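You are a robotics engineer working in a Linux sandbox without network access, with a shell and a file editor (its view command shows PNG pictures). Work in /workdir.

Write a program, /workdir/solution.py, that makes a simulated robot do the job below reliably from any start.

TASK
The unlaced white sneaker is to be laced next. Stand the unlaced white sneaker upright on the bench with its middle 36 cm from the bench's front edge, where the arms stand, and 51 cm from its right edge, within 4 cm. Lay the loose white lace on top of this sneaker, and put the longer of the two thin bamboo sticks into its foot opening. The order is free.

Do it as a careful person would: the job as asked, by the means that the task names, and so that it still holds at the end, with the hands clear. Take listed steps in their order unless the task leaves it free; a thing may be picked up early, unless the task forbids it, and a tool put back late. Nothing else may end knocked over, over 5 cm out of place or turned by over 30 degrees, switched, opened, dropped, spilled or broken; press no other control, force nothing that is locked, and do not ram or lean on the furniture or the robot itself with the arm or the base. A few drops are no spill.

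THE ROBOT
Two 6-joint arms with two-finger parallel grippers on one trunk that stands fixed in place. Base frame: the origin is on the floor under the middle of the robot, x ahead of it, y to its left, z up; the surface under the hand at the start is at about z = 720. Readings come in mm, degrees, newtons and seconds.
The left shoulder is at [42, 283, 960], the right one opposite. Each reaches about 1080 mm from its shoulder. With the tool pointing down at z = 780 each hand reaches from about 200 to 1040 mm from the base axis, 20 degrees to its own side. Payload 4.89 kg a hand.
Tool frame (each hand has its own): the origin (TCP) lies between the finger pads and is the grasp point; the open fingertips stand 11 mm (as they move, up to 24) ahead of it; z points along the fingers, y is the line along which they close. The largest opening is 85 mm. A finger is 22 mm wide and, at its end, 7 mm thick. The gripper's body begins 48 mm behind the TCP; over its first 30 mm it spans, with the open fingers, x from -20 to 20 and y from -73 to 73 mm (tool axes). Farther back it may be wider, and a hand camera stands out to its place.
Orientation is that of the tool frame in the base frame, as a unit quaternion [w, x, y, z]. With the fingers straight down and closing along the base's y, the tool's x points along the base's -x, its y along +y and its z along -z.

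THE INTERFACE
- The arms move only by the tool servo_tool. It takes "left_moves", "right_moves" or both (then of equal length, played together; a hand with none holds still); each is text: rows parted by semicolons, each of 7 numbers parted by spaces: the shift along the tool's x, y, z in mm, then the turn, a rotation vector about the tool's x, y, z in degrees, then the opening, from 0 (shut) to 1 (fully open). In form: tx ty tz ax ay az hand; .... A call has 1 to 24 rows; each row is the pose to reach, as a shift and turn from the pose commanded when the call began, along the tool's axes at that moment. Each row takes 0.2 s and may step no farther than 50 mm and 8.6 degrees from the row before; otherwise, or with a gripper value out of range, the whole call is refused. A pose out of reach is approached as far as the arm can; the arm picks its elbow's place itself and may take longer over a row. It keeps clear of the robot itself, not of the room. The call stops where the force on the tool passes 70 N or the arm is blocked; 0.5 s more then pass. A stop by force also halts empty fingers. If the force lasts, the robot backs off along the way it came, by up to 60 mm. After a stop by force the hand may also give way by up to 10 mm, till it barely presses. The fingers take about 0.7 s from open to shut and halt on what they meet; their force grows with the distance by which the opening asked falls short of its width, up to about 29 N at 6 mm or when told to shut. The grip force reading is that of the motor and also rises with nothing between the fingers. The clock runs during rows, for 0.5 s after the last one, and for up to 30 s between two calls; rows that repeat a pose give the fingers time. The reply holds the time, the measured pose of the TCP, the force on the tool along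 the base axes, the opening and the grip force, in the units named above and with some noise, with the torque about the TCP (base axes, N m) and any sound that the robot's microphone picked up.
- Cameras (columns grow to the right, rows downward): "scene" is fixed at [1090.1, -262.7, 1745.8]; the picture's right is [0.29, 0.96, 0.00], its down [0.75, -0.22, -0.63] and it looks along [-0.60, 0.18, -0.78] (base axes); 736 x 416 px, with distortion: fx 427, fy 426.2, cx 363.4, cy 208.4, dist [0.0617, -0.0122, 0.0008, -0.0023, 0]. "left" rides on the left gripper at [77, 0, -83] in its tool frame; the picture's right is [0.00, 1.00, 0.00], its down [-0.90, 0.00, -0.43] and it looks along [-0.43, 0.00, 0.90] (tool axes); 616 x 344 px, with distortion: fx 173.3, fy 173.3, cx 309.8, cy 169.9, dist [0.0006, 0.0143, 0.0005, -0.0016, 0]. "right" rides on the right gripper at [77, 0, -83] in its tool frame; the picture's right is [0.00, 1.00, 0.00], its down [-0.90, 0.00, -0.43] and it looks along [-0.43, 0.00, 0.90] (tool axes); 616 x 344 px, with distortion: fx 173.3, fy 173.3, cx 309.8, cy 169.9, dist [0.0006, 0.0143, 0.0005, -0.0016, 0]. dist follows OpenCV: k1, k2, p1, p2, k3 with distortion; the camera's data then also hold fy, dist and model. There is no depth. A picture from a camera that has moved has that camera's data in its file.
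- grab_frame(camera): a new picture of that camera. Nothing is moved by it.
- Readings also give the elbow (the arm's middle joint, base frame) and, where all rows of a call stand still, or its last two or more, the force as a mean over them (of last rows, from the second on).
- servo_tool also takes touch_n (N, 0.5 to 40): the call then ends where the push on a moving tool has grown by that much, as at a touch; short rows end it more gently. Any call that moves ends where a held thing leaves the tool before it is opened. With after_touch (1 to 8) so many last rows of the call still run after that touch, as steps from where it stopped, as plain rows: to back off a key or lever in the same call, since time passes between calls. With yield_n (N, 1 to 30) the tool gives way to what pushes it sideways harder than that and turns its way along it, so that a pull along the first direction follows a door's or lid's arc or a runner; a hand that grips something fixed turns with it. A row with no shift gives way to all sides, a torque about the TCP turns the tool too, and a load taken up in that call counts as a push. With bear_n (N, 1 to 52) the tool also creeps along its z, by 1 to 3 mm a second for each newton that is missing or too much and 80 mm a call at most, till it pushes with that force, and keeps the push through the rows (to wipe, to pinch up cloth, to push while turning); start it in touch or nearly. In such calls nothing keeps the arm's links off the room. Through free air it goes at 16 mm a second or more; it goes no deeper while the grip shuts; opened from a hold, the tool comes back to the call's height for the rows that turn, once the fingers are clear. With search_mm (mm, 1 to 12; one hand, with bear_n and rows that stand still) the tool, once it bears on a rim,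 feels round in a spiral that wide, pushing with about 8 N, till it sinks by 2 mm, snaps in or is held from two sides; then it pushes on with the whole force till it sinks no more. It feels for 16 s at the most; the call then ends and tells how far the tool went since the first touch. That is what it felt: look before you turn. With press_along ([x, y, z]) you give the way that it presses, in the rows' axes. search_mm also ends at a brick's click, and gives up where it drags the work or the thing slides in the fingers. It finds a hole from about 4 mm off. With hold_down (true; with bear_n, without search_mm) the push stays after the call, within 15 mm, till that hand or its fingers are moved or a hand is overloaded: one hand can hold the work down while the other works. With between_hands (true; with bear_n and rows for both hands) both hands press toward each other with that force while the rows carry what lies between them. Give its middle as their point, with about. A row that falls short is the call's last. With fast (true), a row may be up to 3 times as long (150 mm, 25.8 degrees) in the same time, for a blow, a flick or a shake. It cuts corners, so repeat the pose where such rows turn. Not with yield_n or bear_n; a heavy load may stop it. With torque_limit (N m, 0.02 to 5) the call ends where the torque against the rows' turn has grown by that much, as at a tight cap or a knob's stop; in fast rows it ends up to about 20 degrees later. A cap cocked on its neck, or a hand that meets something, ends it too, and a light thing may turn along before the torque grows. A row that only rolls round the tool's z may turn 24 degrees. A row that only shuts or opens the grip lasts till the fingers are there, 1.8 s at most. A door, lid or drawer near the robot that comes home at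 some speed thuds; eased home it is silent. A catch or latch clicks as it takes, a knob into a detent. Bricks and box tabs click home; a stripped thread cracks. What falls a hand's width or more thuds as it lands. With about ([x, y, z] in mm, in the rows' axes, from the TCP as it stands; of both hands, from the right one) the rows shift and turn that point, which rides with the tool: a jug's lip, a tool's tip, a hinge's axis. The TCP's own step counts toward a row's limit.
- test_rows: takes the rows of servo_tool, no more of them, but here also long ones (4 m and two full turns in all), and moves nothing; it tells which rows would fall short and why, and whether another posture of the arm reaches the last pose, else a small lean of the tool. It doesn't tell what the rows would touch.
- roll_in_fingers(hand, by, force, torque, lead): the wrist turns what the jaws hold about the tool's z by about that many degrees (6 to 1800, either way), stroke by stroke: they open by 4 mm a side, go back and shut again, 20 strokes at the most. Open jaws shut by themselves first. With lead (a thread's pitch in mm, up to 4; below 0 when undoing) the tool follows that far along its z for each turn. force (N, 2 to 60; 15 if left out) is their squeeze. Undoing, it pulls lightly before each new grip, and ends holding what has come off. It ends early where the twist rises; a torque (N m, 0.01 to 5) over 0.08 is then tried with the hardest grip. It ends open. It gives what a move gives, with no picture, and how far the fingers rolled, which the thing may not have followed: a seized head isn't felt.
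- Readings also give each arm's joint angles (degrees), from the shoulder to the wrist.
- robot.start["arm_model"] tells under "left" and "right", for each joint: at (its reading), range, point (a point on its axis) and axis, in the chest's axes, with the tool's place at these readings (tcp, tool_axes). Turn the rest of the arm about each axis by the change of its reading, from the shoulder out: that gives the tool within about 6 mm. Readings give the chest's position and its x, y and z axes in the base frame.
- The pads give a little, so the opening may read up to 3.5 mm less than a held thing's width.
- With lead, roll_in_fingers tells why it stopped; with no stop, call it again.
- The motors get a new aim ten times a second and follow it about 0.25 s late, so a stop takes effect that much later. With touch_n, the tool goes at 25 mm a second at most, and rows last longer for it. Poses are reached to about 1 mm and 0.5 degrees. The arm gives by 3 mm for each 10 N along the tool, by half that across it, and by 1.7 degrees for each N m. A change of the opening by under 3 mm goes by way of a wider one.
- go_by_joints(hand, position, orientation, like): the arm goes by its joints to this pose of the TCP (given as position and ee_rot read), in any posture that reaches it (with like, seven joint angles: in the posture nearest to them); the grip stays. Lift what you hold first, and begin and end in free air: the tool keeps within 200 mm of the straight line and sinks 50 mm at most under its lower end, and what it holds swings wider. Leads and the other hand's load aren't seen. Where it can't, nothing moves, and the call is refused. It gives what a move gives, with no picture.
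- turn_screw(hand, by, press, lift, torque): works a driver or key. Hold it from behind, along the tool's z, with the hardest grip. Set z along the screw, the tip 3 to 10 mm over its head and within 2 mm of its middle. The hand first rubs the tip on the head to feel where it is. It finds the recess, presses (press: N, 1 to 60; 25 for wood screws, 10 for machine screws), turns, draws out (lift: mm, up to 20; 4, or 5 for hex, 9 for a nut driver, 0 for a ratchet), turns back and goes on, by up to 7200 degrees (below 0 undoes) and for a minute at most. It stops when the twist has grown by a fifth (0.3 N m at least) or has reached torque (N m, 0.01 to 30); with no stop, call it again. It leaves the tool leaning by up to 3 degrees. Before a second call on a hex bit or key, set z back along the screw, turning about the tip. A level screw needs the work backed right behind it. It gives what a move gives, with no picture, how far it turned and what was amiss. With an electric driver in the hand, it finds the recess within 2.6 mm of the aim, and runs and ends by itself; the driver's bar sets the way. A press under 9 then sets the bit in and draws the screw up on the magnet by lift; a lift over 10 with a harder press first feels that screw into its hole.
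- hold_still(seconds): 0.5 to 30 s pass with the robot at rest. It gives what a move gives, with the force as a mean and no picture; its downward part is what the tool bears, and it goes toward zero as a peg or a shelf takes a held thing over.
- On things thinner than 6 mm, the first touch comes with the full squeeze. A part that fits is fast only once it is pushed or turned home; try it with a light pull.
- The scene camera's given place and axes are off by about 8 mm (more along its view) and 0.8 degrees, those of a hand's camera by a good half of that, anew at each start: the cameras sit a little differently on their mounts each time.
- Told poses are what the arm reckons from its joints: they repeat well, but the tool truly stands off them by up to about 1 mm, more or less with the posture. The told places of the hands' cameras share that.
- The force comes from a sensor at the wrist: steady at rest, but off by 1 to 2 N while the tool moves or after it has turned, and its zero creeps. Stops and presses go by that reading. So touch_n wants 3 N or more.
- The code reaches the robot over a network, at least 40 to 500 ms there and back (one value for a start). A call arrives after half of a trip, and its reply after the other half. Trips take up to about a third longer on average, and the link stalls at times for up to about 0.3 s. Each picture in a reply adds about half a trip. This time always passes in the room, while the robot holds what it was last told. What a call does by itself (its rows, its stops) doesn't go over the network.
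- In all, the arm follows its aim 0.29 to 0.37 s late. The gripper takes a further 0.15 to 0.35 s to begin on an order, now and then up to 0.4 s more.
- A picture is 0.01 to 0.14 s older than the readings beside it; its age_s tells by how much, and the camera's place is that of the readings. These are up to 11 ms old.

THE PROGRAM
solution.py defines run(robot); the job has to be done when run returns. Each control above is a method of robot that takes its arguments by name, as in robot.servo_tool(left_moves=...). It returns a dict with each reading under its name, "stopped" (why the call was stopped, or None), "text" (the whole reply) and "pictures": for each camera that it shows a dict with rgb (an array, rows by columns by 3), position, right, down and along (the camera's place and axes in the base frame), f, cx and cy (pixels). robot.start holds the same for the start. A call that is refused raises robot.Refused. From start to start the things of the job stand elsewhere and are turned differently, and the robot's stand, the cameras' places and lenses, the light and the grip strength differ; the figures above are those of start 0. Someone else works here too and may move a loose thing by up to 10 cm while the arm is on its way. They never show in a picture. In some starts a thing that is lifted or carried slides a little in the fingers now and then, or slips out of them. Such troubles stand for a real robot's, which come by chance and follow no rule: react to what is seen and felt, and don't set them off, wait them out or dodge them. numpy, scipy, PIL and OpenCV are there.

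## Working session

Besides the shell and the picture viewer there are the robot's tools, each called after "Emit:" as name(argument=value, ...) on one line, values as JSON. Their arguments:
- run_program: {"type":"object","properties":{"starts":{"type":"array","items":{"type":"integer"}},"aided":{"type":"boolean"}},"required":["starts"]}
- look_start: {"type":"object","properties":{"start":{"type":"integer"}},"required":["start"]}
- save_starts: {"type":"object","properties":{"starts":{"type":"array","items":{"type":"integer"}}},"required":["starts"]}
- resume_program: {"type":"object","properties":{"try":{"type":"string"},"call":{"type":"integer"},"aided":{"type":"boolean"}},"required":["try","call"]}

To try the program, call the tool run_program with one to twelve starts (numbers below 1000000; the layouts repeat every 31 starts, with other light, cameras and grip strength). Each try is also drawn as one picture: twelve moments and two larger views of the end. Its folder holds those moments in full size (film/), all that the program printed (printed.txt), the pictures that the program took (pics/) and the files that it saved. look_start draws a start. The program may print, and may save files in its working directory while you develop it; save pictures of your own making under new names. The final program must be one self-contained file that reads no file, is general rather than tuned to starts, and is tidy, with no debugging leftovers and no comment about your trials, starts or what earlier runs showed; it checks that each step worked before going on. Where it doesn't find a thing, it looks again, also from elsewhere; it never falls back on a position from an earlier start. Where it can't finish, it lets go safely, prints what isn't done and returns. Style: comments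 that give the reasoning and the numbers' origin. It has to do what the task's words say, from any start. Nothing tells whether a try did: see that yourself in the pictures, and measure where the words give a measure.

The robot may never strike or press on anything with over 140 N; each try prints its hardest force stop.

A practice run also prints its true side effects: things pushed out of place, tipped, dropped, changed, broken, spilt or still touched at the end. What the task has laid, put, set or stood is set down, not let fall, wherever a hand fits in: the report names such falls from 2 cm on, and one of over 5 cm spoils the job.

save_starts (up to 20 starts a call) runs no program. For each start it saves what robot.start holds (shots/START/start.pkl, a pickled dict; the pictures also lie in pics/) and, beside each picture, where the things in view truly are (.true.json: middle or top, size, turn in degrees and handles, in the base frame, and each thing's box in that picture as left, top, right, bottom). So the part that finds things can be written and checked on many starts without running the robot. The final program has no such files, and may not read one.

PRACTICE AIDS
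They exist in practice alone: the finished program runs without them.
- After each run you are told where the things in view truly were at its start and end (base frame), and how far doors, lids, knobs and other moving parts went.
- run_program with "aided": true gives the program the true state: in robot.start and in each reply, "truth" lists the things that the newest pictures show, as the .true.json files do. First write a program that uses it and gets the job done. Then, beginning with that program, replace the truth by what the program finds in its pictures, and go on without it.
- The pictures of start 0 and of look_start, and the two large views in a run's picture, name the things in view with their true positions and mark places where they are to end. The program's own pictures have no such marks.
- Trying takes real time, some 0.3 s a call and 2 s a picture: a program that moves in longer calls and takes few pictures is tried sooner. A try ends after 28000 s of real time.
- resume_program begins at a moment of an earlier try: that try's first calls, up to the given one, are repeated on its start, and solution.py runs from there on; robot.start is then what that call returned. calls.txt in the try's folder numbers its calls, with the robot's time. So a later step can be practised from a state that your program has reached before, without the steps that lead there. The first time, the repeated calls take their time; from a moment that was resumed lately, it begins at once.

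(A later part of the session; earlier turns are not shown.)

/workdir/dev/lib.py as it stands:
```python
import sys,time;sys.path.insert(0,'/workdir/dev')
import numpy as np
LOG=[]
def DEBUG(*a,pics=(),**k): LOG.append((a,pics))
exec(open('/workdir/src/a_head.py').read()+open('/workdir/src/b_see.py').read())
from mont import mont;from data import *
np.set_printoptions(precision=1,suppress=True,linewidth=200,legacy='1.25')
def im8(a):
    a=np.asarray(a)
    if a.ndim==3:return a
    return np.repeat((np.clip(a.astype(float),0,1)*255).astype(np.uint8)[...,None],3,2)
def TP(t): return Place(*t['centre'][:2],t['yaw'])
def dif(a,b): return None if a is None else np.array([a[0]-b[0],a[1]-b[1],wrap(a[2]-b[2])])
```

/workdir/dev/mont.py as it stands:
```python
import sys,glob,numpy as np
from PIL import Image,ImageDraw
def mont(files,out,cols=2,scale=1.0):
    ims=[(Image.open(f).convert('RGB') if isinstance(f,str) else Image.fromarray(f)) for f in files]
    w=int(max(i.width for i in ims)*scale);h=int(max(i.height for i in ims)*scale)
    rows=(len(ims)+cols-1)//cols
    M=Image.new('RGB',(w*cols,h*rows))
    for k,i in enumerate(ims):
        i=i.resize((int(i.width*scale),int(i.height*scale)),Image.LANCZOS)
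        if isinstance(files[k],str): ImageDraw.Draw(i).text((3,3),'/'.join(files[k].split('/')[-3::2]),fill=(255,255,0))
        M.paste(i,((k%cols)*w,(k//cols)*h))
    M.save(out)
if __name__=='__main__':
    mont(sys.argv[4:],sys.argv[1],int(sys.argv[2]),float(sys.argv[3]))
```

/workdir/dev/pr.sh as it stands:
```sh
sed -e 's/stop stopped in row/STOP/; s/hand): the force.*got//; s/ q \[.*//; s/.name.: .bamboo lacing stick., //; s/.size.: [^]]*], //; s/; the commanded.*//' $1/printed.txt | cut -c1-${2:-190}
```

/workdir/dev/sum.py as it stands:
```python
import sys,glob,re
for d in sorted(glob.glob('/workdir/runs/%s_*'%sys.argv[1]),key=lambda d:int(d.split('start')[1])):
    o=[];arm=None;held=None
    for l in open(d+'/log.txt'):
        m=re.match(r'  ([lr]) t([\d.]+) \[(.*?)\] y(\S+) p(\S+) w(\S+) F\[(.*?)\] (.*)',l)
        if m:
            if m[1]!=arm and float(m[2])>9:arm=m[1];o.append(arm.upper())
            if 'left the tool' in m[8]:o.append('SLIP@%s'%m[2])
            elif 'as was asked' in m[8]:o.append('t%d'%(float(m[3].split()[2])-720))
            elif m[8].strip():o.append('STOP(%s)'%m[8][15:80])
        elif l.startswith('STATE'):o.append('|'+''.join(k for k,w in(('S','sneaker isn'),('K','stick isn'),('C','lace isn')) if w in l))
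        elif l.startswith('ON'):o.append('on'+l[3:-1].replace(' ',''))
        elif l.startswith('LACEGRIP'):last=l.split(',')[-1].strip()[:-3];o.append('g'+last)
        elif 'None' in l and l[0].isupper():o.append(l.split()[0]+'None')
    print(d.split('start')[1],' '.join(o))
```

Emit:
run_program(starts=[1,3,5,10,12,41])

```text
start 1: the program ran to its end; ended at 199 s after 88 calls; force stops 0; side effects: none; picture: runs/011_start1/film.png
truly, at the start (base frame, mm): unlaced white sneaker middle [288.0, 253.0, 773.0], turned 47.0 degrees; workbench top [485.0, 30.0, 720.0], turned -90.0 degrees; white lace middle [301.0, -207.0, 727.0]; bamboo lacing stick middle [520.0, 175.0, 722.0], turned 65.0 degrees; striped lace middle [629.0, 347.0, 750.0]; white sneaker middle [641.0, 295.0, 773.0], turned -54.0 degrees; beige skate shoe middle [900.0, 475.0, 867.0], turned 19.0 degrees; orange-heeled running shoe middle [941.0, 388.0, 849.0], turned 11.0 degrees; blue palm brush middle [799.0, 282.0, 735.0], turned -65.0 degrees; beige skate shoe middle [880.0, 507.0, 777.0], turned 13.0 degrees
truly, at the end (base frame, mm): unlaced white sneaker middle [480.0, -63.0, 773.0], turned 92.0 degrees; workbench top [485.0, 30.0, 720.0], turned -90.0 degrees; white lace middle [453.0, -37.0, 798.0]; bamboo lacing stick middle [487.0, -143.0, 795.0], turned 94.0 degrees; cream polishing rag middle [672.0, -83.0, 726.0], its own corners [[593.0, -57.0, 723.0], [595.0, -58.0, 729.0], [744.0, -46.0, 729.0], [742.0, -44.0, 723.0]], 55% lying open; black canvas shoe middle [707.0, 19.0, 764.0], turned 169.0 degrees; shoe cleaner spray trigger middle [460.0, -481.0, 900.0], turned to -0.0 degrees (shut 0.0, open 20.0)
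truly, parts that move: shoe cleaner spray trigger turns from 0 (shut) to 20 (open) degrees: -0 at the start, -0 to -0 on the way, -0 at the end
Done: the sneaker stands at its place, with the stick in it and the lace on top.
rounds 4

start 3: the program ran to its end; ended at 567 s after 297 calls; force stops 0; side effects: none; picture: runs/011_start3/film.png
truly, at the start (base frame, mm): unlaced white sneaker middle [326.0, 31.0, 773.0], turned 91.0 degrees; workbench top [485.0, -70.0, 720.0], turned -90.0 degrees; white lace middle [301.0, -307.0, 727.0]; bamboo lacing stick middle [520.0, 75.0, 722.0], turned 65.0 degrees; white sneaker middle [641.0, 195.0, 773.0], turned -54.0 degrees; striped lace middle [629.0, 247.0, 750.0]; shoe cleaner spray trigger middle [459.0, -581.0, 900.0], turned to -0.0 degrees (shut 0.0, open 20.0); black canvas shoe middle [768.0, 10.0, 764.0], turned -6.0 degrees; cream polishing rag middle [672.0, -183.0, 726.0], its own corners [[593.0, -157.0, 723.0], [595.0, -158.0, 729.0], [744.0, -147.0, 729.0], [742.0, -144.0, 723.0]], 55% lying open; brown dusting brush middle [655.0, -435.0, 737.0], turned -2.0 degrees; black canvas shoe middle [707.0, -82.0, 764.0], turned 169.0 degrees; blue palm brush middle [799.0, 182.0, 735.0], turned -65.0 degrees; black lace middle [831.0, 111.0, 742.0]
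truly, at the end (base frame, mm): unlaced white sneaker middle [479.0, -156.0, 773.0], turned 89.0 degrees; white lace middle [301.0, -307.0, 727.0]; bamboo lacing stick middle [482.0, -244.0, 799.0], turned 90.0 degrees; cream polishing rag middle [672.0, -183.0, 726.0], its own corners [[593.0, -157.0, 723.0], [595.0, -158.0, 729.0], [744.0, -147.0, 729.0], [742.0, -144.0, 723.0]], 55% lying open; black canvas shoe middle [707.0, -82.0, 764.0], turned 169.0 degrees; brown dusting brush middle [655.0, -435.0, 737.0], turned -2.0 degrees; shoe cleaner spray trigger middle [459.0, -581.0, 900.0], turned to -0.0 degrees (shut 0.0, open 20.0); sponge middle [500.0, -500.0, 736.0]; black canvas shoe middle [768.0, 10.0, 764.0], turned -6.0 degrees; lid of the black polish middle [765.0, -500.0, 735.0], turned -90.0 degrees; pale buffing brush middle [595.0, -560.0, 737.0], turned -95.0 degrees; tin of black polish middle [765.0, -500.0, 730.0], turned -90.0 degrees; black polishing brush middle [670.0, -565.0, 737.0], turned -86.0 degrees; shoe cleaner spray middle [470.0, -610.0, 832.0], turned -70.0 degrees
truly, parts that move: shoe cleaner spray trigger turns from 0 (shut) to 20 (open) degrees: -0 at the start, -0 to -0 on the way, -0 at the end
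Not finished, as too many attempts failed: the lace isn't on the sneaker.
rounds 14

start 5: the program ran to its end; ended at 197 s after 89 calls; force stops 0; side effects: none; picture: runs/011_start5/film.png
truly, at the start (base frame, mm): unlaced white sneaker middle [335.0, 15.0, 773.0], turned -87.0 degrees; workbench top [485.0, -20.0, 720.0], turned -90.0 degrees; white lace middle [301.0, -257.0, 727.0]; bamboo lacing stick middle [520.0, 125.0, 722.0], turned 65.0 degrees; shoe cleaner spray trigger middle [460.0, -531.0, 900.0], turned to -0.0 degrees (shut 0.0, open 20.0); brown dusting brush middle [655.0, -385.0, 737.0], turned -2.0 degrees; white sneaker middle [641.0, 245.0, 773.0], turned -54.0 degrees; sponge middle [500.0, -450.0, 736.0]; striped lace middle [629.0, 297.0, 750.0]; shoe cleaner spray middle [470.0, -560.0, 832.0], turned -70.0 degrees; cream polishing rag middle [672.0, -133.0, 726.0], its own corners [[593.0, -107.0, 723.0], [595.0, -108.0, 729.0], [744.0, -96.0, 729.0], [742.0, -94.0, 723.0]], 55% lying open; pale buffing brush middle [595.0, -510.0, 737.0], turned -95.0 degrees; black polishing brush middle [670.0, -515.0, 737.0], turned -86.0 degrees; lid of the black polish middle [765.0, -450.0, 735.0], turned -90.0 degrees
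truly, at the end (base frame, mm): unlaced white sneaker middle [487.0, -119.0, 773.0], turned 90.0 degrees; workbench top [485.0, -20.0, 720.0], turned -90.0 degrees; white lace middle [502.0, -92.0, 802.0]; bamboo lacing stick middle [490.0, -209.0, 800.0], turned 90.0 degrees; cream polishing rag middle [672.0, -133.0, 726.0], its own corners [[593.0, -107.0, 723.0], [595.0, -108.0, 729.0], [744.0, -96.0, 729.0], [742.0, -94.0, 723.0]], 55% lying open; black canvas shoe middle [707.0, -31.0, 764.0], turned 169.0 degrees; shoe cleaner spray trigger middle [460.0, -531.0, 900.0], turned to -0.0 degrees (shut 0.0, open 20.0)
truly, parts that move: shoe cleaner spray trigger turns from 0 (shut) to 20 (open) degrees: -0 at the start, -0 to -0 on the way, -0 at the end
Done: the sneaker stands at its place, with the stick in it and the lace on top.
rounds 4

start 10: the program ran to its end; ended at 208 s after 88 calls; force stops 0; side effects: none; picture: runs/011_start10/film.png
truly, at the start (base frame, mm): unlaced white sneaker middle [322.0, 104.0, 773.0], turned -90.0 degrees; workbench top [635.0, -20.0, 720.0], turned -90.0 degrees; white lace middle [451.0, -257.0, 727.0]; bamboo lacing stick middle [670.0, 125.0, 722.0], turned 65.0 degrees; shoe cleaner spray trigger middle [609.0, -531.0, 900.0], turned to -0.0 degrees (shut 0.0, open 20.0); striped lace middle [779.0, 297.0, 750.0]; white sneaker middle [791.0, 245.0, 773.0], turned -54.0 degrees; sponge middle [650.0, -450.0, 736.0]; shoe cleaner spray middle [620.0, -560.0, 832.0], turned -70.0 degrees; brown dusting brush middle [805.0, -385.0, 737.0], turned -2.0 degrees; pale buffing brush middle [745.0, -510.0, 737.0], turned -95.0 degrees
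truly, at the end (base frame, mm): unlaced white sneaker middle [630.0, -123.0, 773.0], turned 89.0 degrees; workbench top [635.0, -20.0, 720.0], turned -90.0 degrees; white lace middle [636.0, -104.0, 803.0]; bamboo lacing stick middle [630.0, -213.0, 800.0], turned 90.0 degrees; cream polishing rag middle [822.0, -133.0, 726.0], its own corners [[743.0, -107.0, 723.0], [745.0, -108.0, 729.0], [894.0, -97.0, 729.0], [892.0, -94.0, 723.0]], 55% lying open; black canvas shoe middle [857.0, -32.0, 764.0], turned 169.0 degrees; shoe cleaner spray trigger middle [609.0, -531.0, 900.0], turned to -0.0 degrees (shut 0.0, open 20.0)
truly, parts that move: shoe cleaner spray trigger turns from 0 (shut) to 20 (open) degrees: -0 at the start, -0 to -0 on the way, -0 at the end
Done: the sneaker stands at its place, with the stick in it and the lace on top.
rounds 4

start 12: the program ran to its end; ended at 213 s after 104 calls; force stops 0; side effects: none; picture: runs/011_start12/film.png
truly, at the start (base frame, mm): unlaced white sneaker middle [410.0, 218.0, 773.0], turned -135.0 degrees; workbench top [585.0, 30.0, 720.0], turned -90.0 degrees; white lace middle [401.0, -207.0, 727.0]; bamboo lacing stick middle [620.0, 175.0, 722.0], turned 65.0 degrees; shoe cleaner spray trigger middle [559.0, -481.0, 900.0], turned to -0.0 degrees (shut 0.0, open 20.0); striped lace middle [729.0, 347.0, 750.0]; cream polishing rag middle [772.0, -83.0, 726.0], its own corners [[693.0, -57.0, 723.0], [695.0, -58.0, 729.0], [844.0, -47.0, 729.0], [842.0, -44.0, 723.0]], 55% lying open; brown dusting brush middle [755.0, -335.0, 737.0], turned -2.0 degrees; white sneaker middle [741.0, 295.0, 773.0], turned -54.0 degrees; sponge middle [600.0, -400.0, 736.0]
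truly, at the end (base frame, mm): unlaced white sneaker middle [582.0, -63.0, 773.0], turned 90.0 degrees; white lace middle [579.0, -46.0, 802.0]; bamboo lacing stick middle [583.0, -143.0, 795.0], turned 89.0 degrees; cream polishing rag middle [772.0, -83.0, 726.0], its own corners [[693.0, -57.0, 723.0], [695.0, -58.0, 729.0], [844.0, -47.0, 729.0], [842.0, -44.0, 723.0]], 55% lying open; black canvas shoe middle [807.0, 18.0, 764.0], turned 169.0 degrees; shoe cleaner spray trigger middle [559.0, -481.0, 900.0], turned to -0.0 degrees (shut 0.0, open 20.0)
truly, parts that move: shoe cleaner spray trigger turns from 0 (shut) to 20 (open) degrees: -0 at the start, -0 to -0 on the way, -0 at the end
Done: the sneaker stands at its place, with the stick in it and the lace on top.
rounds 5

start 41: the program ran to its end; ended at 286 s after 136 calls; force stops 0; side effects: none; picture: runs/011_start41/film.png
truly, at the start (base frame, mm): unlaced white sneaker middle [322.0, 104.0, 773.0], turned -90.0 degrees; workbench top [635.0, -20.0, 720.0], turned -90.0 degrees; white lace middle [451.0, -257.0, 727.0]; bamboo lacing stick middle [670.0, 125.0, 722.0], turned 65.0 degrees; shoe cleaner spray trigger middle [609.0, -531.0, 900.0], turned to -0.0 degrees (shut 0.0, open 20.0); striped lace middle [779.0, 297.0, 750.0]; white sneaker middle [791.0, 245.0, 773.0], turned -54.0 degrees; sponge middle [650.0, -450.0, 736.0]; cream polishing rag middle [822.0, -133.0, 726.0], its own corners [[743.0, -107.0, 723.0], [745.0, -108.0, 729.0], [894.0, -97.0, 729.0], [892.0, -94.0, 723.0]], 55% lying open; brown dusting brush middle [805.0, -385.0, 737.0], turned -2.0 degrees; shoe cleaner spray middle [620.0, -560.0, 832.0], turned -70.0 degrees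; black canvas shoe middle [857.0, -32.0, 764.0], turned 169.0 degrees; pale buffing brush middle [745.0, -510.0, 737.0], turned -95.0 degrees
truly, at the end (base frame, mm): unlaced white sneaker middle [636.0, -114.0, 773.0], turned 89.0 degrees; white lace middle [640.0, -91.0, 804.0]; bamboo lacing stick middle [637.0, -186.0, 792.0], turned 90.0 degrees; cream polishing rag middle [822.0, -133.0, 726.0], its own corners [[743.0, -107.0, 723.0], [745.0, -108.0, 729.0], [894.0, -97.0, 729.0], [892.0, -94.0, 723.0]], 55% lying open; black canvas shoe middle [857.0, -32.0, 764.0], turned 169.0 degrees; shoe cleaner spray trigger middle [609.0, -531.0, 900.0], turned to -0.0 degrees (shut 0.0, open 20.0)
truly, parts that move: shoe cleaner spray trigger turns from 0 (shut) to 20 (open) degrees: -0 at the start, -0 to -0 on the way, -0 at the end
Done: the sneaker stands at its place, with the stick in it and the lace on top.
rounds 7
```

```bash
cd /workdir && python3 dev/sum.py 011
```

```text
1 R |SKC TRACKNone on[0.021,0.026] |KC t23 t23 on[0.018,0.025] |C L g-30 g-30 t104 t103 R on[0.060,0.162] |
3 R |SKC on[0.027,0.024] |KC t23 t23 on[0.025,0.023] |C L g-30 g-30 R on[0.030,0.022] |C L g-30 g-30 R on[0.025,0.027] |C L g-30 g-30 R on[0.027,0.022] |C L g-30 g-35 R on[0.024,0.026] |C L g-30 g-30 R on[0.026,0.024] |C L g-30 g-30 R on[0.023,0.027] |C L g-30 g-30 R on[0.023,0.027] |C L g-30 g-30 R on[0.024,0.028] |C L g-30 g-30 R on[0.025,0.026] |C L g-30 g-30 R on[0.024,0.026] |C L g-35 g-30 R on[0.026,0.025] |C L g-30 g-30 R on[0.023,0.024]
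5 R |SKC on[0.018,0.023] |KC t24 t24 on[0.016,0.019] |C L g-30 g-30 t105 t104 R on[0.129,0.171] |
10 R |SKC on[0.020,0.024] |KC L t24 t24 R on[0.019,0.028] |C g-35 g-30 t104 t104 on[0.180,0.159] |
12 R |SKC SLIP@42.4 t105 t106 on[0.031,0.020] |SKC on[0.023,0.021] |KC L t24 t24 R on[0.019,0.022] |C g-30 g-30 t104 t103 on[0.174,0.150] |
41 R |SKC t108 t108 on[0.022,0.015] |SKC SLIP@82.1 on[0.018,0.015] |SKC t101 on[0.011,0.016] |SKC on[0.020,0.015] |KC L t24 t24 R on[0.022,0.017] |C g-30 g-35 t104 t104 on[0.226,0.151] |
```

```bash
cd /workdir && f(){ grep -v -e '^cand' -e '^loops' -e '^room' -e PIC -e '^line' -e '^lace' $1 | sed 's/Place//g; s/stopped in row/stop/; s/ hand): the//; s/force on the tool.*/touch/; s/; the comm.*//' | cut -c1-110; }; f runs/011_start3/log.txt | grep -m1 -A17 LACEGRIP | tail -8; echo; f runs/011_start12/log.txt | grep -m1 -A14 SPOT; echo;  f runs/011_start41/log.txt | grep -m3 -A14 SPOT | grep -v -e MEAS -e STATE; echo; f runs/011_start1/log.txt | grep -B2 -A3 'TRACK None'
```

```text
  r t144.3 [ 391.  -217.7 1080.7] y-0 p-0 w85.1 F[ 5.9 -1.4  1.3] 
  r t146.9 [ 592.9 -244.4  940.4] y-35 p27 w85.1 F[8.9 0.3 1.2] 
  r t150.3 [ 475.4 -171.7  993.1] y35 p-17 w85.1 F[ 4.5 -3.3  1.9] 
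MEASURE [(x=480.180, y=-157.451, yaw=90.198), (x=480.376, y=-157.012, yaw=90.669)]
IN [-155.1   -0.8  127.4] [-32.1  -3.7  43.8]
IN [-157.9   -3.6  129.4] [-30.5   1.4  42.7]
ON [0.030, 0.022]
STATE (x=480.376, y=-157.012, yaw=90.669) ["the lace isn't on the sneaker"]

SPOT [414.2  71.8 720. ] 170.317
  r t26.0 [439.  257.4 914.8] y46 p0 w85.2 F[ 1.4  0.7 -0.8] 
TRACK (x=410.092, y=220.091, yaw=-134.656)
  r t28.0 [441.7 252.2 859.2] y46 p-0 w85.2 F[ 1.4  0.5 -0.5] 
  r t32.0 [440.3 253.  783.4] y46 p0 w85.2 F[ 0.  -0.1 -0.1] 
  r t33.9 [440.3 253.  783.6] y45 p-0 w74.0 F[-0.1 -0.6  0.3] 
  r t35.8 [441.3 252.6 822.7] y46 p-0 w74.0 F[-0.5  0.1 -3.8] 
  r t38.0 [443.9 105.2 823.3] y46 p0 w74.0 F[-0.6  0.2 -3.2] 
  r t42.4 [413.4  26.1 825.8] y-89 p0 w41.5 F[-6.1 -0.9  4.9] stop 18 (right held thing left the tool
  r t43.8 [414.2  26.4 825.9] y-89 p0 w39.6 F[-1.6  1.8  2.4] stop 4 (right touch
  r t45.1 [414.7  26.5 826.5] y-89 p1 w37.9 F[-1.   1.1  3.6] stop 4 (right touch
  r t46.6 [413.9  26.5 825.7] y-89 p0 w85.2 F[-0.3  0.1  0.5] 
  r t48.3 [414.4  26.4 910.1] y-89 p0 w85.2 F[-0.6  0.8  0.1] 
  r t51.0 [523.1 -16.1 941.2] y-35 p27 w85.2 F[-0.  -1.1  0.3] 
  r t54.3 [404.9  57.2 992.4] y35 p-17 w85.2 F[ 2.7  3.1 -1.6] 

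SPOT [467.8 -10.6 720. ] 175.914
  r t29.7 [319.3 151.5 913.5] y-89 p0 w85.3 F[-1.7 -1.4  1.2] 
TRACK (x=320.983, y=103.885, yaw=-88.928)
  r t31.9 [319.3 148.5 859.4] y-89 p0 w85.3 F[-1.7 -1.1  1.4] 
  r t36.2 [319.3 148.8 783.7] y-89 p0 w85.3 F[ 0.7 -0.5  0.7] 
  r t38.2 [318.9 148.7 784. ] y-89 p0 w73.9 F[ 0.8 -0.5  0.5] 
  r t40.3 [318.8 149.4 822.2] y-89 p0 w73.9 F[ 0.5 -0.7 -3.8] 
  r t43.8 [464.3  36.1 828.1] y-90 p0 w56.3 F[-6.3  5.7 13.7] 
  r t45.3 [465.6  35.  828. ] y-90 p0 w56.0 F[0.7 1.9 1.8] stop 4 (right touch
  r t46.8 [465.2  34.6 828.4] y-90 p0 w56.0 F[-0.5  2.9  2.7] stop 4 (right touch
  r t48.5 [465.2  33.7 827.9] y-89 p0 w85.3 F[-0.5  0.2  0.5] 
  r t50.3 [465.4  33.8 910. ] y-89 p0 w85.3 F[-0.9 -0.3 -0.2] 
  r t53.1 [576.3 -76.2 940.7] y-35 p27 w85.3 F[ 0.   0.1 -1.4] 
  r t56.9 [459.6  -3.4 993.3] y35 p-17 w85.3 F[ 2.5  1.7 -1.9] 
--
SPOT [512.8 -70.6 720. ] 164.975
  r t64.2 [463.2  47.  912.8] y89 p0 w85.3 F[ 3.4  2.6 -4. ] 
TRACK (x=463.600, y=3.183, yaw=-91.372)
  r t66.3 [463.7  47.8 859.9] y89 p0 w85.3 F[ 3.2  2.2 -4. ] 
  r t70.6 [463.4  48.3 783.6] y89 p0 w85.3 F[-0.1  0.   0.6] 
  r t72.6 [463.   48.1 783.9] y89 p0 w73.9 F[-0.8 -0.1  1.2] 
  r t74.7 [463.5  47.9 821.4] y89 p0 w73.9 F[ 0.3  0.3 -3.4] 
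  r t76.7 [513.7 -24.9 822.4] y89 p0 w73.9 F[ 0.3  0.6 -2.4] 
  r t82.1 [ 525.7 -115.   823. ] y-74 p1 w26.7 F[-3.6 -6.1  7.1] stop 21 (right held thing left the tool
  r t83.9 [ 524.4 -114.6  908.6] y-74 p0 w9.9 F[-2.6 -2.4  0.6] 
  r t86.4 [ 624.7 -159.5  941.5] y-35 p27 w85.3 F[-3.2 -1.8  2.2] 
  r t90.1 [508.1 -85.2 991.7] y35 p-17 w85.3 F[-0.6 -0.3  1.5] 
IN [-100.2    8.3   90.1] [-55.2   5.2  59.6]
ON [0.018, 0.015]
--
SPOT [ 572.8 -100.6  720. ] 160.654
  r t96.2 [ 593.  -107.1  914.1] y-31 p-0 w85.3 F[-1.5 -1.   2.2] 
TRACK (x=552.365, y=-87.020, yaw=147.890)
  r t98.4 [ 591.2 -110.8  858.2] y-32 p0 w85.3 F[-1.8 -1.4  2.8] 
  r t102.4 [ 591.3 -110.2  784.8] y-32 p0 w85.3 F[-0.3  0.6 -0.5] 
  r t104.5 [ 591.5 -109.8  785.6] y-32 p-0 w73.7 F[-0.5  0.3  1.2] 
  r t107.2 [ 591.  -110.1  821.5] y-32 p0 w60.9 F[-0.7 -0.3  1.9] 
  r t108.7 [ 591.  -110.   821.5] y-32 p0 w60.9 F[0.  0.  1.2] stop 4 (right touch
  r t110.3 [ 590.9 -110.1  821.6] y-32 p-0 w85.3 F[-0.2 -0.5  0.5] 
  r t112.2 [ 590.7 -110.1  909.4] y-32 p-0 w85.3 F[ 0.   0.2 -0.3] 
  r t114.2 [ 671.5 -171.   940.4] y-35 p27 w85.3 F[-0.7 -0.4  0.8] 
  r t117.9 [554.8 -96.2 993.6] y35 p-17 w85.3 F[ 2.2  1.2 -0.8] 
IN [-95.5 -25.2  86.9] [-56.9 -30.9  60.7]
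ON [0.011, 0.016]

STATE (x=288.048, y=250.859, yaw=47.798) ["the sneaker isn't at its place", "the stick isn't in the foot openi
  r t23.9 [ 368.9   -7.5 1173.6] y0 p-0 w85.3 F[-0.1 -0.4  0.3] 
TRACK None
END (x=480.1, y=-66.600, yaw=90) 0.0
SPOT [310.1  98.4 720. ] 171.002
  r t27.4 [265.4 205.2 928. ] y45 p-0 w85.3 F[ 0.8  1.2 -0.3] 
```

```bash
cd /workdir && cat > dev/ends.py <<'E'
import sys;sys.path.insert(0,'/workdir/dev')
from lib import *
import pickle,glob,re
from PIL import Image,ImageDraw
V=[]
for d in sorted(glob.glob('/workdir/runs/%s_*'%sys.argv[1]),key=lambda d:int(d.split('start')[1])):
    fs=[f for f in sorted(glob.glob(d+'/pics/*.png')) if 'scene' not in f][-3:-1]
    for f in fs:
        im=Image.open(f).convert('RGB').crop((198,10,418,200)).resize((308,266),Image.LANCZOS);ImageDraw.Draw(im).text((3,3),d.split('_')[-1],fill=(255,255,0));V.append(np.array(im))
mont(V,'/tmp/a.png',6,1)
E
python3 dev/ends.py 011
```

```text
(no output)
```

View /tmp/a.png

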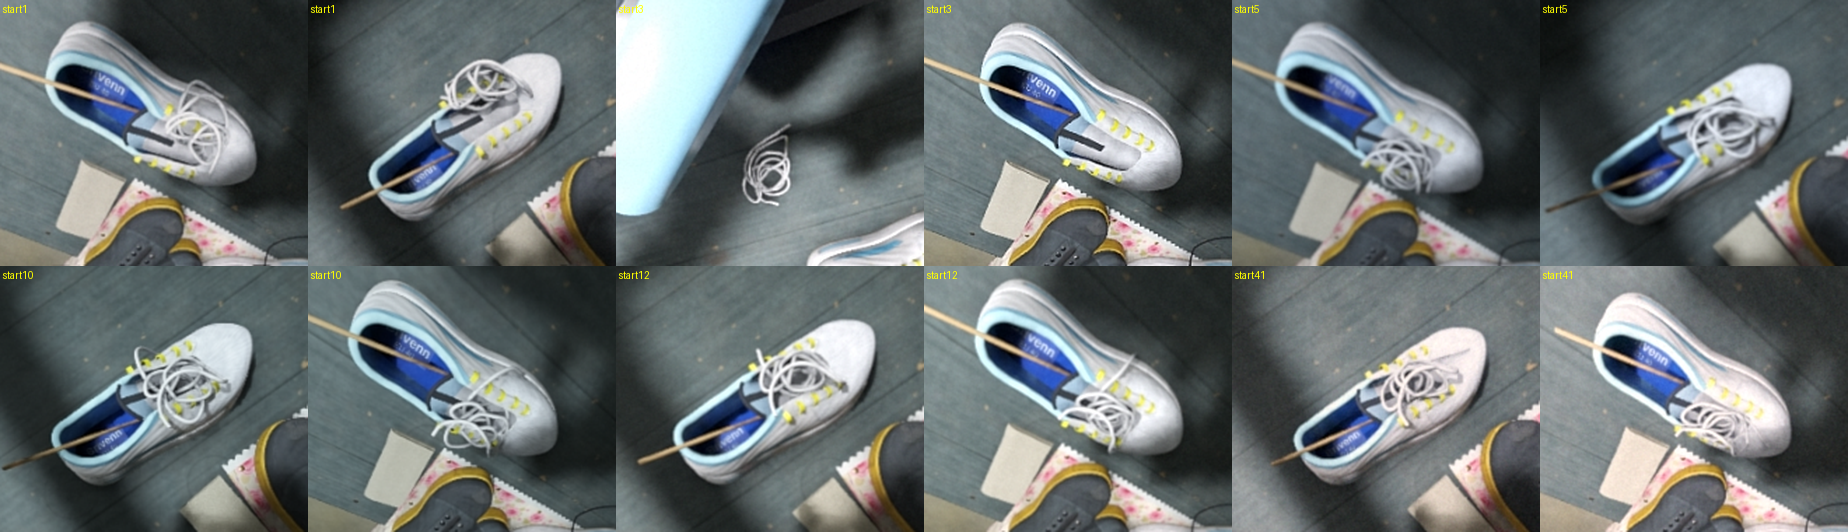

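```bash
cd /workdir && wc -l src/*.py && cat src/a_head.py src/c_move.py
```

```text
   99 src/a_head.py
  368 src/b_see.py
  138 src/c_move.py
  393 src/d_job.py
   20 src/z_debug.py
 1018 total
"""Stands the unlaced white sneaker at its place on the bench, leans the longer bamboo
stick into its foot opening and lays the white lace on top of it.

Everything is found with the hand cameras. One hand works at a time, whichever has the
things in easy reach. Things may be moved by someone else or slip, so each is looked at
again just before it is touched, and a loop does whichever part of the job the pictures
show as not done.

Lengths are in mm, angles in degrees, forces in newtons. Sizes of the sneaker, the lace,
the sticks and the gripper are measures of those things; no place on the bench is assumed.
"""
from typing import NamedTuple

import cv2
import numpy as np
from scipy import ndimage
from scipy.optimize import least_squares
from scipy.signal import find_peaks
from scipy.spatial import cKDTree
from scipy.spatial.transform import Rotation
from scipy.stats import siegelslopes

# From the task.
BENCH_Z = 720.0
FROM_FRONT, FROM_RIGHT = 360.0, 510.0

# The sneaker (275 x 107 x 107) in its own frame: the origin is on the bench under its
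# middle, x runs to the toe, z up. Its ten yellow lace loops are its clearest marks.
LOOPS = np.array([(x, side * y, z) for side in (-1, 1) for x, y, z in (
    (-17.0, 31.0, 90.8), (1.8, 28.5, 86.0), (20.7, 28.0, 78.8), (40.3, 28.4, 70.4),
    (57.2, 27.6, 64.5))])
FOOT_OPENING = np.array([(x, y, 84.0) for x in (-95, -75, -55) for y in (-12, 12)])
WHITE_TOP = np.array([(x, y, z) for x, z in ((10, 82.0), (40, 72.0), (75, 52.0), (105, 52.0))
                      for y in (-12, 12)])
# Cross sections (x, half width at the sole, half width at the top, height) and, between
# them, points all over its sides and top.
SECTIONS = np.array([(-138, 10, 5, 60), (-120, 34, 20, 101), (-28, 42, 28, 107),
                     (45, 53, 34, 74), (100, 42, 28, 58), (138, 12, 8, 40)])
SKIN = np.array([(x, side * y, z)
                 for x, sole, top, height in np.linspace(SECTIONS[:-1], SECTIONS[1:], 10).reshape(-1, 4)
                 for y, z in (*np.linspace((sole, 0), (top, height), 9), (top / 3, height))
                 for side in (-1, 1)])

# The long stick measures 170, the short one 115: a length within 22 of 170 tells the long one.
STICK_LENGTH, STICK_SLACK = 170.0, 22.0

# Warmth is log(red / blue), measured from the bench's. Bare bench stays within BARE of
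# that, shadows included; the white of the lace and the sneaker lies at WHITE.
BARE, WHITE = 0.12, 0.08

UP = np.array([0.0, 0.0, 1.0])


class Unfinished(Exception):
    """A part of the job can't be done."""


def about_z(angle):
    return Rotation.from_euler("z", angle, degrees=True).as_matrix()


def heading(angle):
    """The level unit vector at this angle from the base's x."""
    return about_z(angle)[:, 0]


def angle_of(vector):
    return float(np.degrees(np.arctan2(vector[1], vector[0])))


def wrap(angle):
    return (angle + 180.0) % 360.0 - 180.0


class Place(NamedTuple):
    """A level frame on the bench top."""
    x: float
    y: float
    yaw: float = 0.0

    @property
    def origin(self):
        return np.array([self.x, self.y, BENCH_Z])

    def to_base(self, points):
        return np.asarray(points, float) @ about_z(self.yaw).T + self.origin

    def to_own(self, points):
        return (np.asarray(points, float) - self.origin) @ about_z(self.yaw)

    def distance(self, other):
        return float(np.hypot(self.x - other.x, self.y - other.y))

    def grid(self, x_range, y_range, step, z=0.0):
        """Points in the base frame; rows run along this frame's x, columns along its y."""
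        x, y = np.meshgrid(np.arange(*x_range, step), np.arange(*y_range, step), indexing="ij")
        return self.to_base(np.stack([x, y, np.full(x.shape, z)], axis=-1))


# ---------------------------------------------------------------------------- moving

CAMERA = np.array([77.0, 0.0, -83.0])
# The nearly shut fingertips stand this far ahead of the TCP.
FINGERTIP = 24.0
# At this height the fingertips pass well over the shoes and the stick's upper end (125).
TRAVEL_Z = BENCH_Z + 190.0
# Here they clear everything on the bench, the spray bottle (225) included.
PARK_Z = BENCH_Z + 360.0
# With the fingers down an arm reaches from about 250 to 870 from its first joint's axis.
EASY_REACH, REACH_SLACK = 560.0, 220.0


def tool_axes(yaw, pitch=0.0):
    """Fingers down with the camera behind them as seen along yaw; pitch tilts them toward it."""
    return about_z(yaw) @ Rotation.from_euler("y", 180.0 + pitch, degrees=True).as_matrix()


def hand_clearance(position, yaw, width, sneaker):
    """How far the upright hand, taken as a few balls, stays from the sneaker."""
    balls = np.array([(77, 0, -97, 30), (35, 0, -95, 25), (0, 0, -95, 42)] + [
        (0, side * y, z, radius) for side in (-1, 1) for y, z, radius in (
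            (width / 2 + 4, 8, 12), (width / 2 + 8, -18, 15), (width / 4 + 28, -50, 22))])
    centres = sneaker.to_own(position + balls[:, :3] @ tool_axes(yaw).T)
    return float((cKDTree(SKIN).query(centres)[0] - balls[:, 3]).min())


class Arm:
    """One arm, moved along straight lines in the base frame."""

    def __init__(self, robot, side):
        self.robot, self.side = robot, side
        self.sign = 1 if side == "left" else -1
        # Where the first joint's axis stands, by the arm's model.
        self.foot = np.array([60.0, 420.0 * self.sign])
        self.mount = np.zeros(6)
        self.opening = 1.0
        self.read(robot.start)

    def read(self, reply):
        w, x, y, z = reply[f"{self.side}_ee_rot"]
        self.axes = Rotation.from_quat([x, y, z, w]).as_matrix()
        self.position = np.array(reply[f"{self.side}_position"], float)
        self.yaw = wrap(angle_of(self.axes[:, 1]) - 90)
        self.pitch = float(np.degrees(np.arcsin(self.axes[2, 0])))
        self.width = reply[f"{self.side}_gripper_width"]
        self.force = np.array(reply.get(f"{self.side}_mean force", reply[f"{self.side}_ft_force"]))
        DEBUG('read', self.side, reply=reply, arm=self)

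    def strain(self, points):
        """How far the worst of the points lies from the middle of the arm's reach."""
        return max(abs(np.linalg.norm(point[:2] - self.foot) - EASY_REACH) for point in points)

    def can_face(self, yaw, position):
        """Whether the wrist (175 either way, 133 beside the arm's plane) allows this yaw there."""
        out = position[:2] - self.foot
        wrist = self.sign * (yaw - angle_of(out)) - np.degrees(133 / np.linalg.norm(out))
        return abs(wrist) < 163 and abs(yaw) < 173

    def rows(self, poses):
        return "; ".join(" ".join(f"{value:.3f}" for value in (
            *(position - self.position) @ self.axes,
            *Rotation.from_matrix(self.axes.T @ axes).as_rotvec(degrees=True), self.opening))
            for position, axes in poses)

    def move(self, position=None, yaw=None, pitch=None, opening=None, step=40.0, turn=8.0,
             rest=1, point=np.zeros(3), **stops):
        """Brings point (in the tool frame) to position; tells whether nothing stopped it.

        step and turn are the most that a row may make; rest rows at the end let the arm settle.
        """
        if opening is not None:
            self.opening = opening
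        position = self.position + self.axes @ point if position is None else position
        end = np.r_[position, self.yaw if yaw is None else yaw, self.pitch if pitch is None else pitch]
        for _ in range(6):
            start = np.r_[self.position + self.axes @ point, self.yaw, self.pitch]
            way = end - start
            count = int(max(np.linalg.norm(way[:3]) / step, np.linalg.norm(way[3:]) / turn)) + 1
            # A call has 24 rows at most, and a row's rotation vector stays under half a turn.
            part = np.minimum(np.arange(1, min(count + rest, 21) + 1) / count, 1)
            poses = [(v[:3] - tool_axes(*v[3:]) @ point, tool_axes(*v[3:]))
                     for v in start + part[:, None] * way]
            reply = self.robot.servo_tool(**{f"{self.side}_moves": self.rows(poses)}, **stops)
            self.read(reply)
            if reply["stopped"]:
                return False
            if part[-1] == 1:
                return np.linalg.norm(self.position + self.axes @ point - position) < 10
        return False

    def feel(self, position, touch_n, step, point=np.zeros(3)):
        """Moves toward position as far as the first touch; tells whether there was none.

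        The force reading also jumps in free air, so a touch counts only once the next call
        gets no farther.
        """
        for _ in range(10):
            before = self.position
            if self.move(position, step=step, point=point, touch_n=touch_n):
                return True
            if np.linalg.norm(self.position - before) < 0.8:
                break
        return False

    def rise(self, height=TRAVEL_Z, step=25.0):
        return self.position[2] > height - 5 or self.move(np.r_[self.position[:2], height], step=step)

    def travel(self, position, yaw, pitch=0.0):
        """Takes the open, empty hand to a pose that is clear above the bench."""
        self.rise()
        return self.move(position, yaw, pitch, opening=1.0, rest=2)

    def shut(self, position=None):
        # The fingers may begin 0.75 s late and need 0.7 s: five rows and the call's last 0.5 s.
        self.move(position, opening=0.0, rest=5)
        return self.width

    def park(self):
        """Takes the hand out to its own side, out of the other one's way."""
        self.rise(PARK_Z, step=40)
        self.travel(np.array([380.0, 600.0 * self.sign, PARK_Z]), 0.0)

    def picture(self):
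        data = self.robot.grab_frame(camera=self.side)["pictures"][self.side]
        DEBUG('picture', data=data, arm=self)
        return Picture(data, self.mount, self.width > 80)

    def look_at(self, target, distance, yaw=0.0, lean=5.0):
        """A picture of target, looking along yaw and leaning from straight down by lean.

        The middle of the part that the gripper leaves free lies 5 degrees off the fingers' line.
        """
        ray = np.sin(np.radians(lean)) * heading(yaw) - np.cos(np.radians(lean)) * UP
        self.travel(target - distance * ray - tool_axes(yaw, 5 - lean) @ CAMERA, yaw, 5 - lean)
        return self.picture()
```

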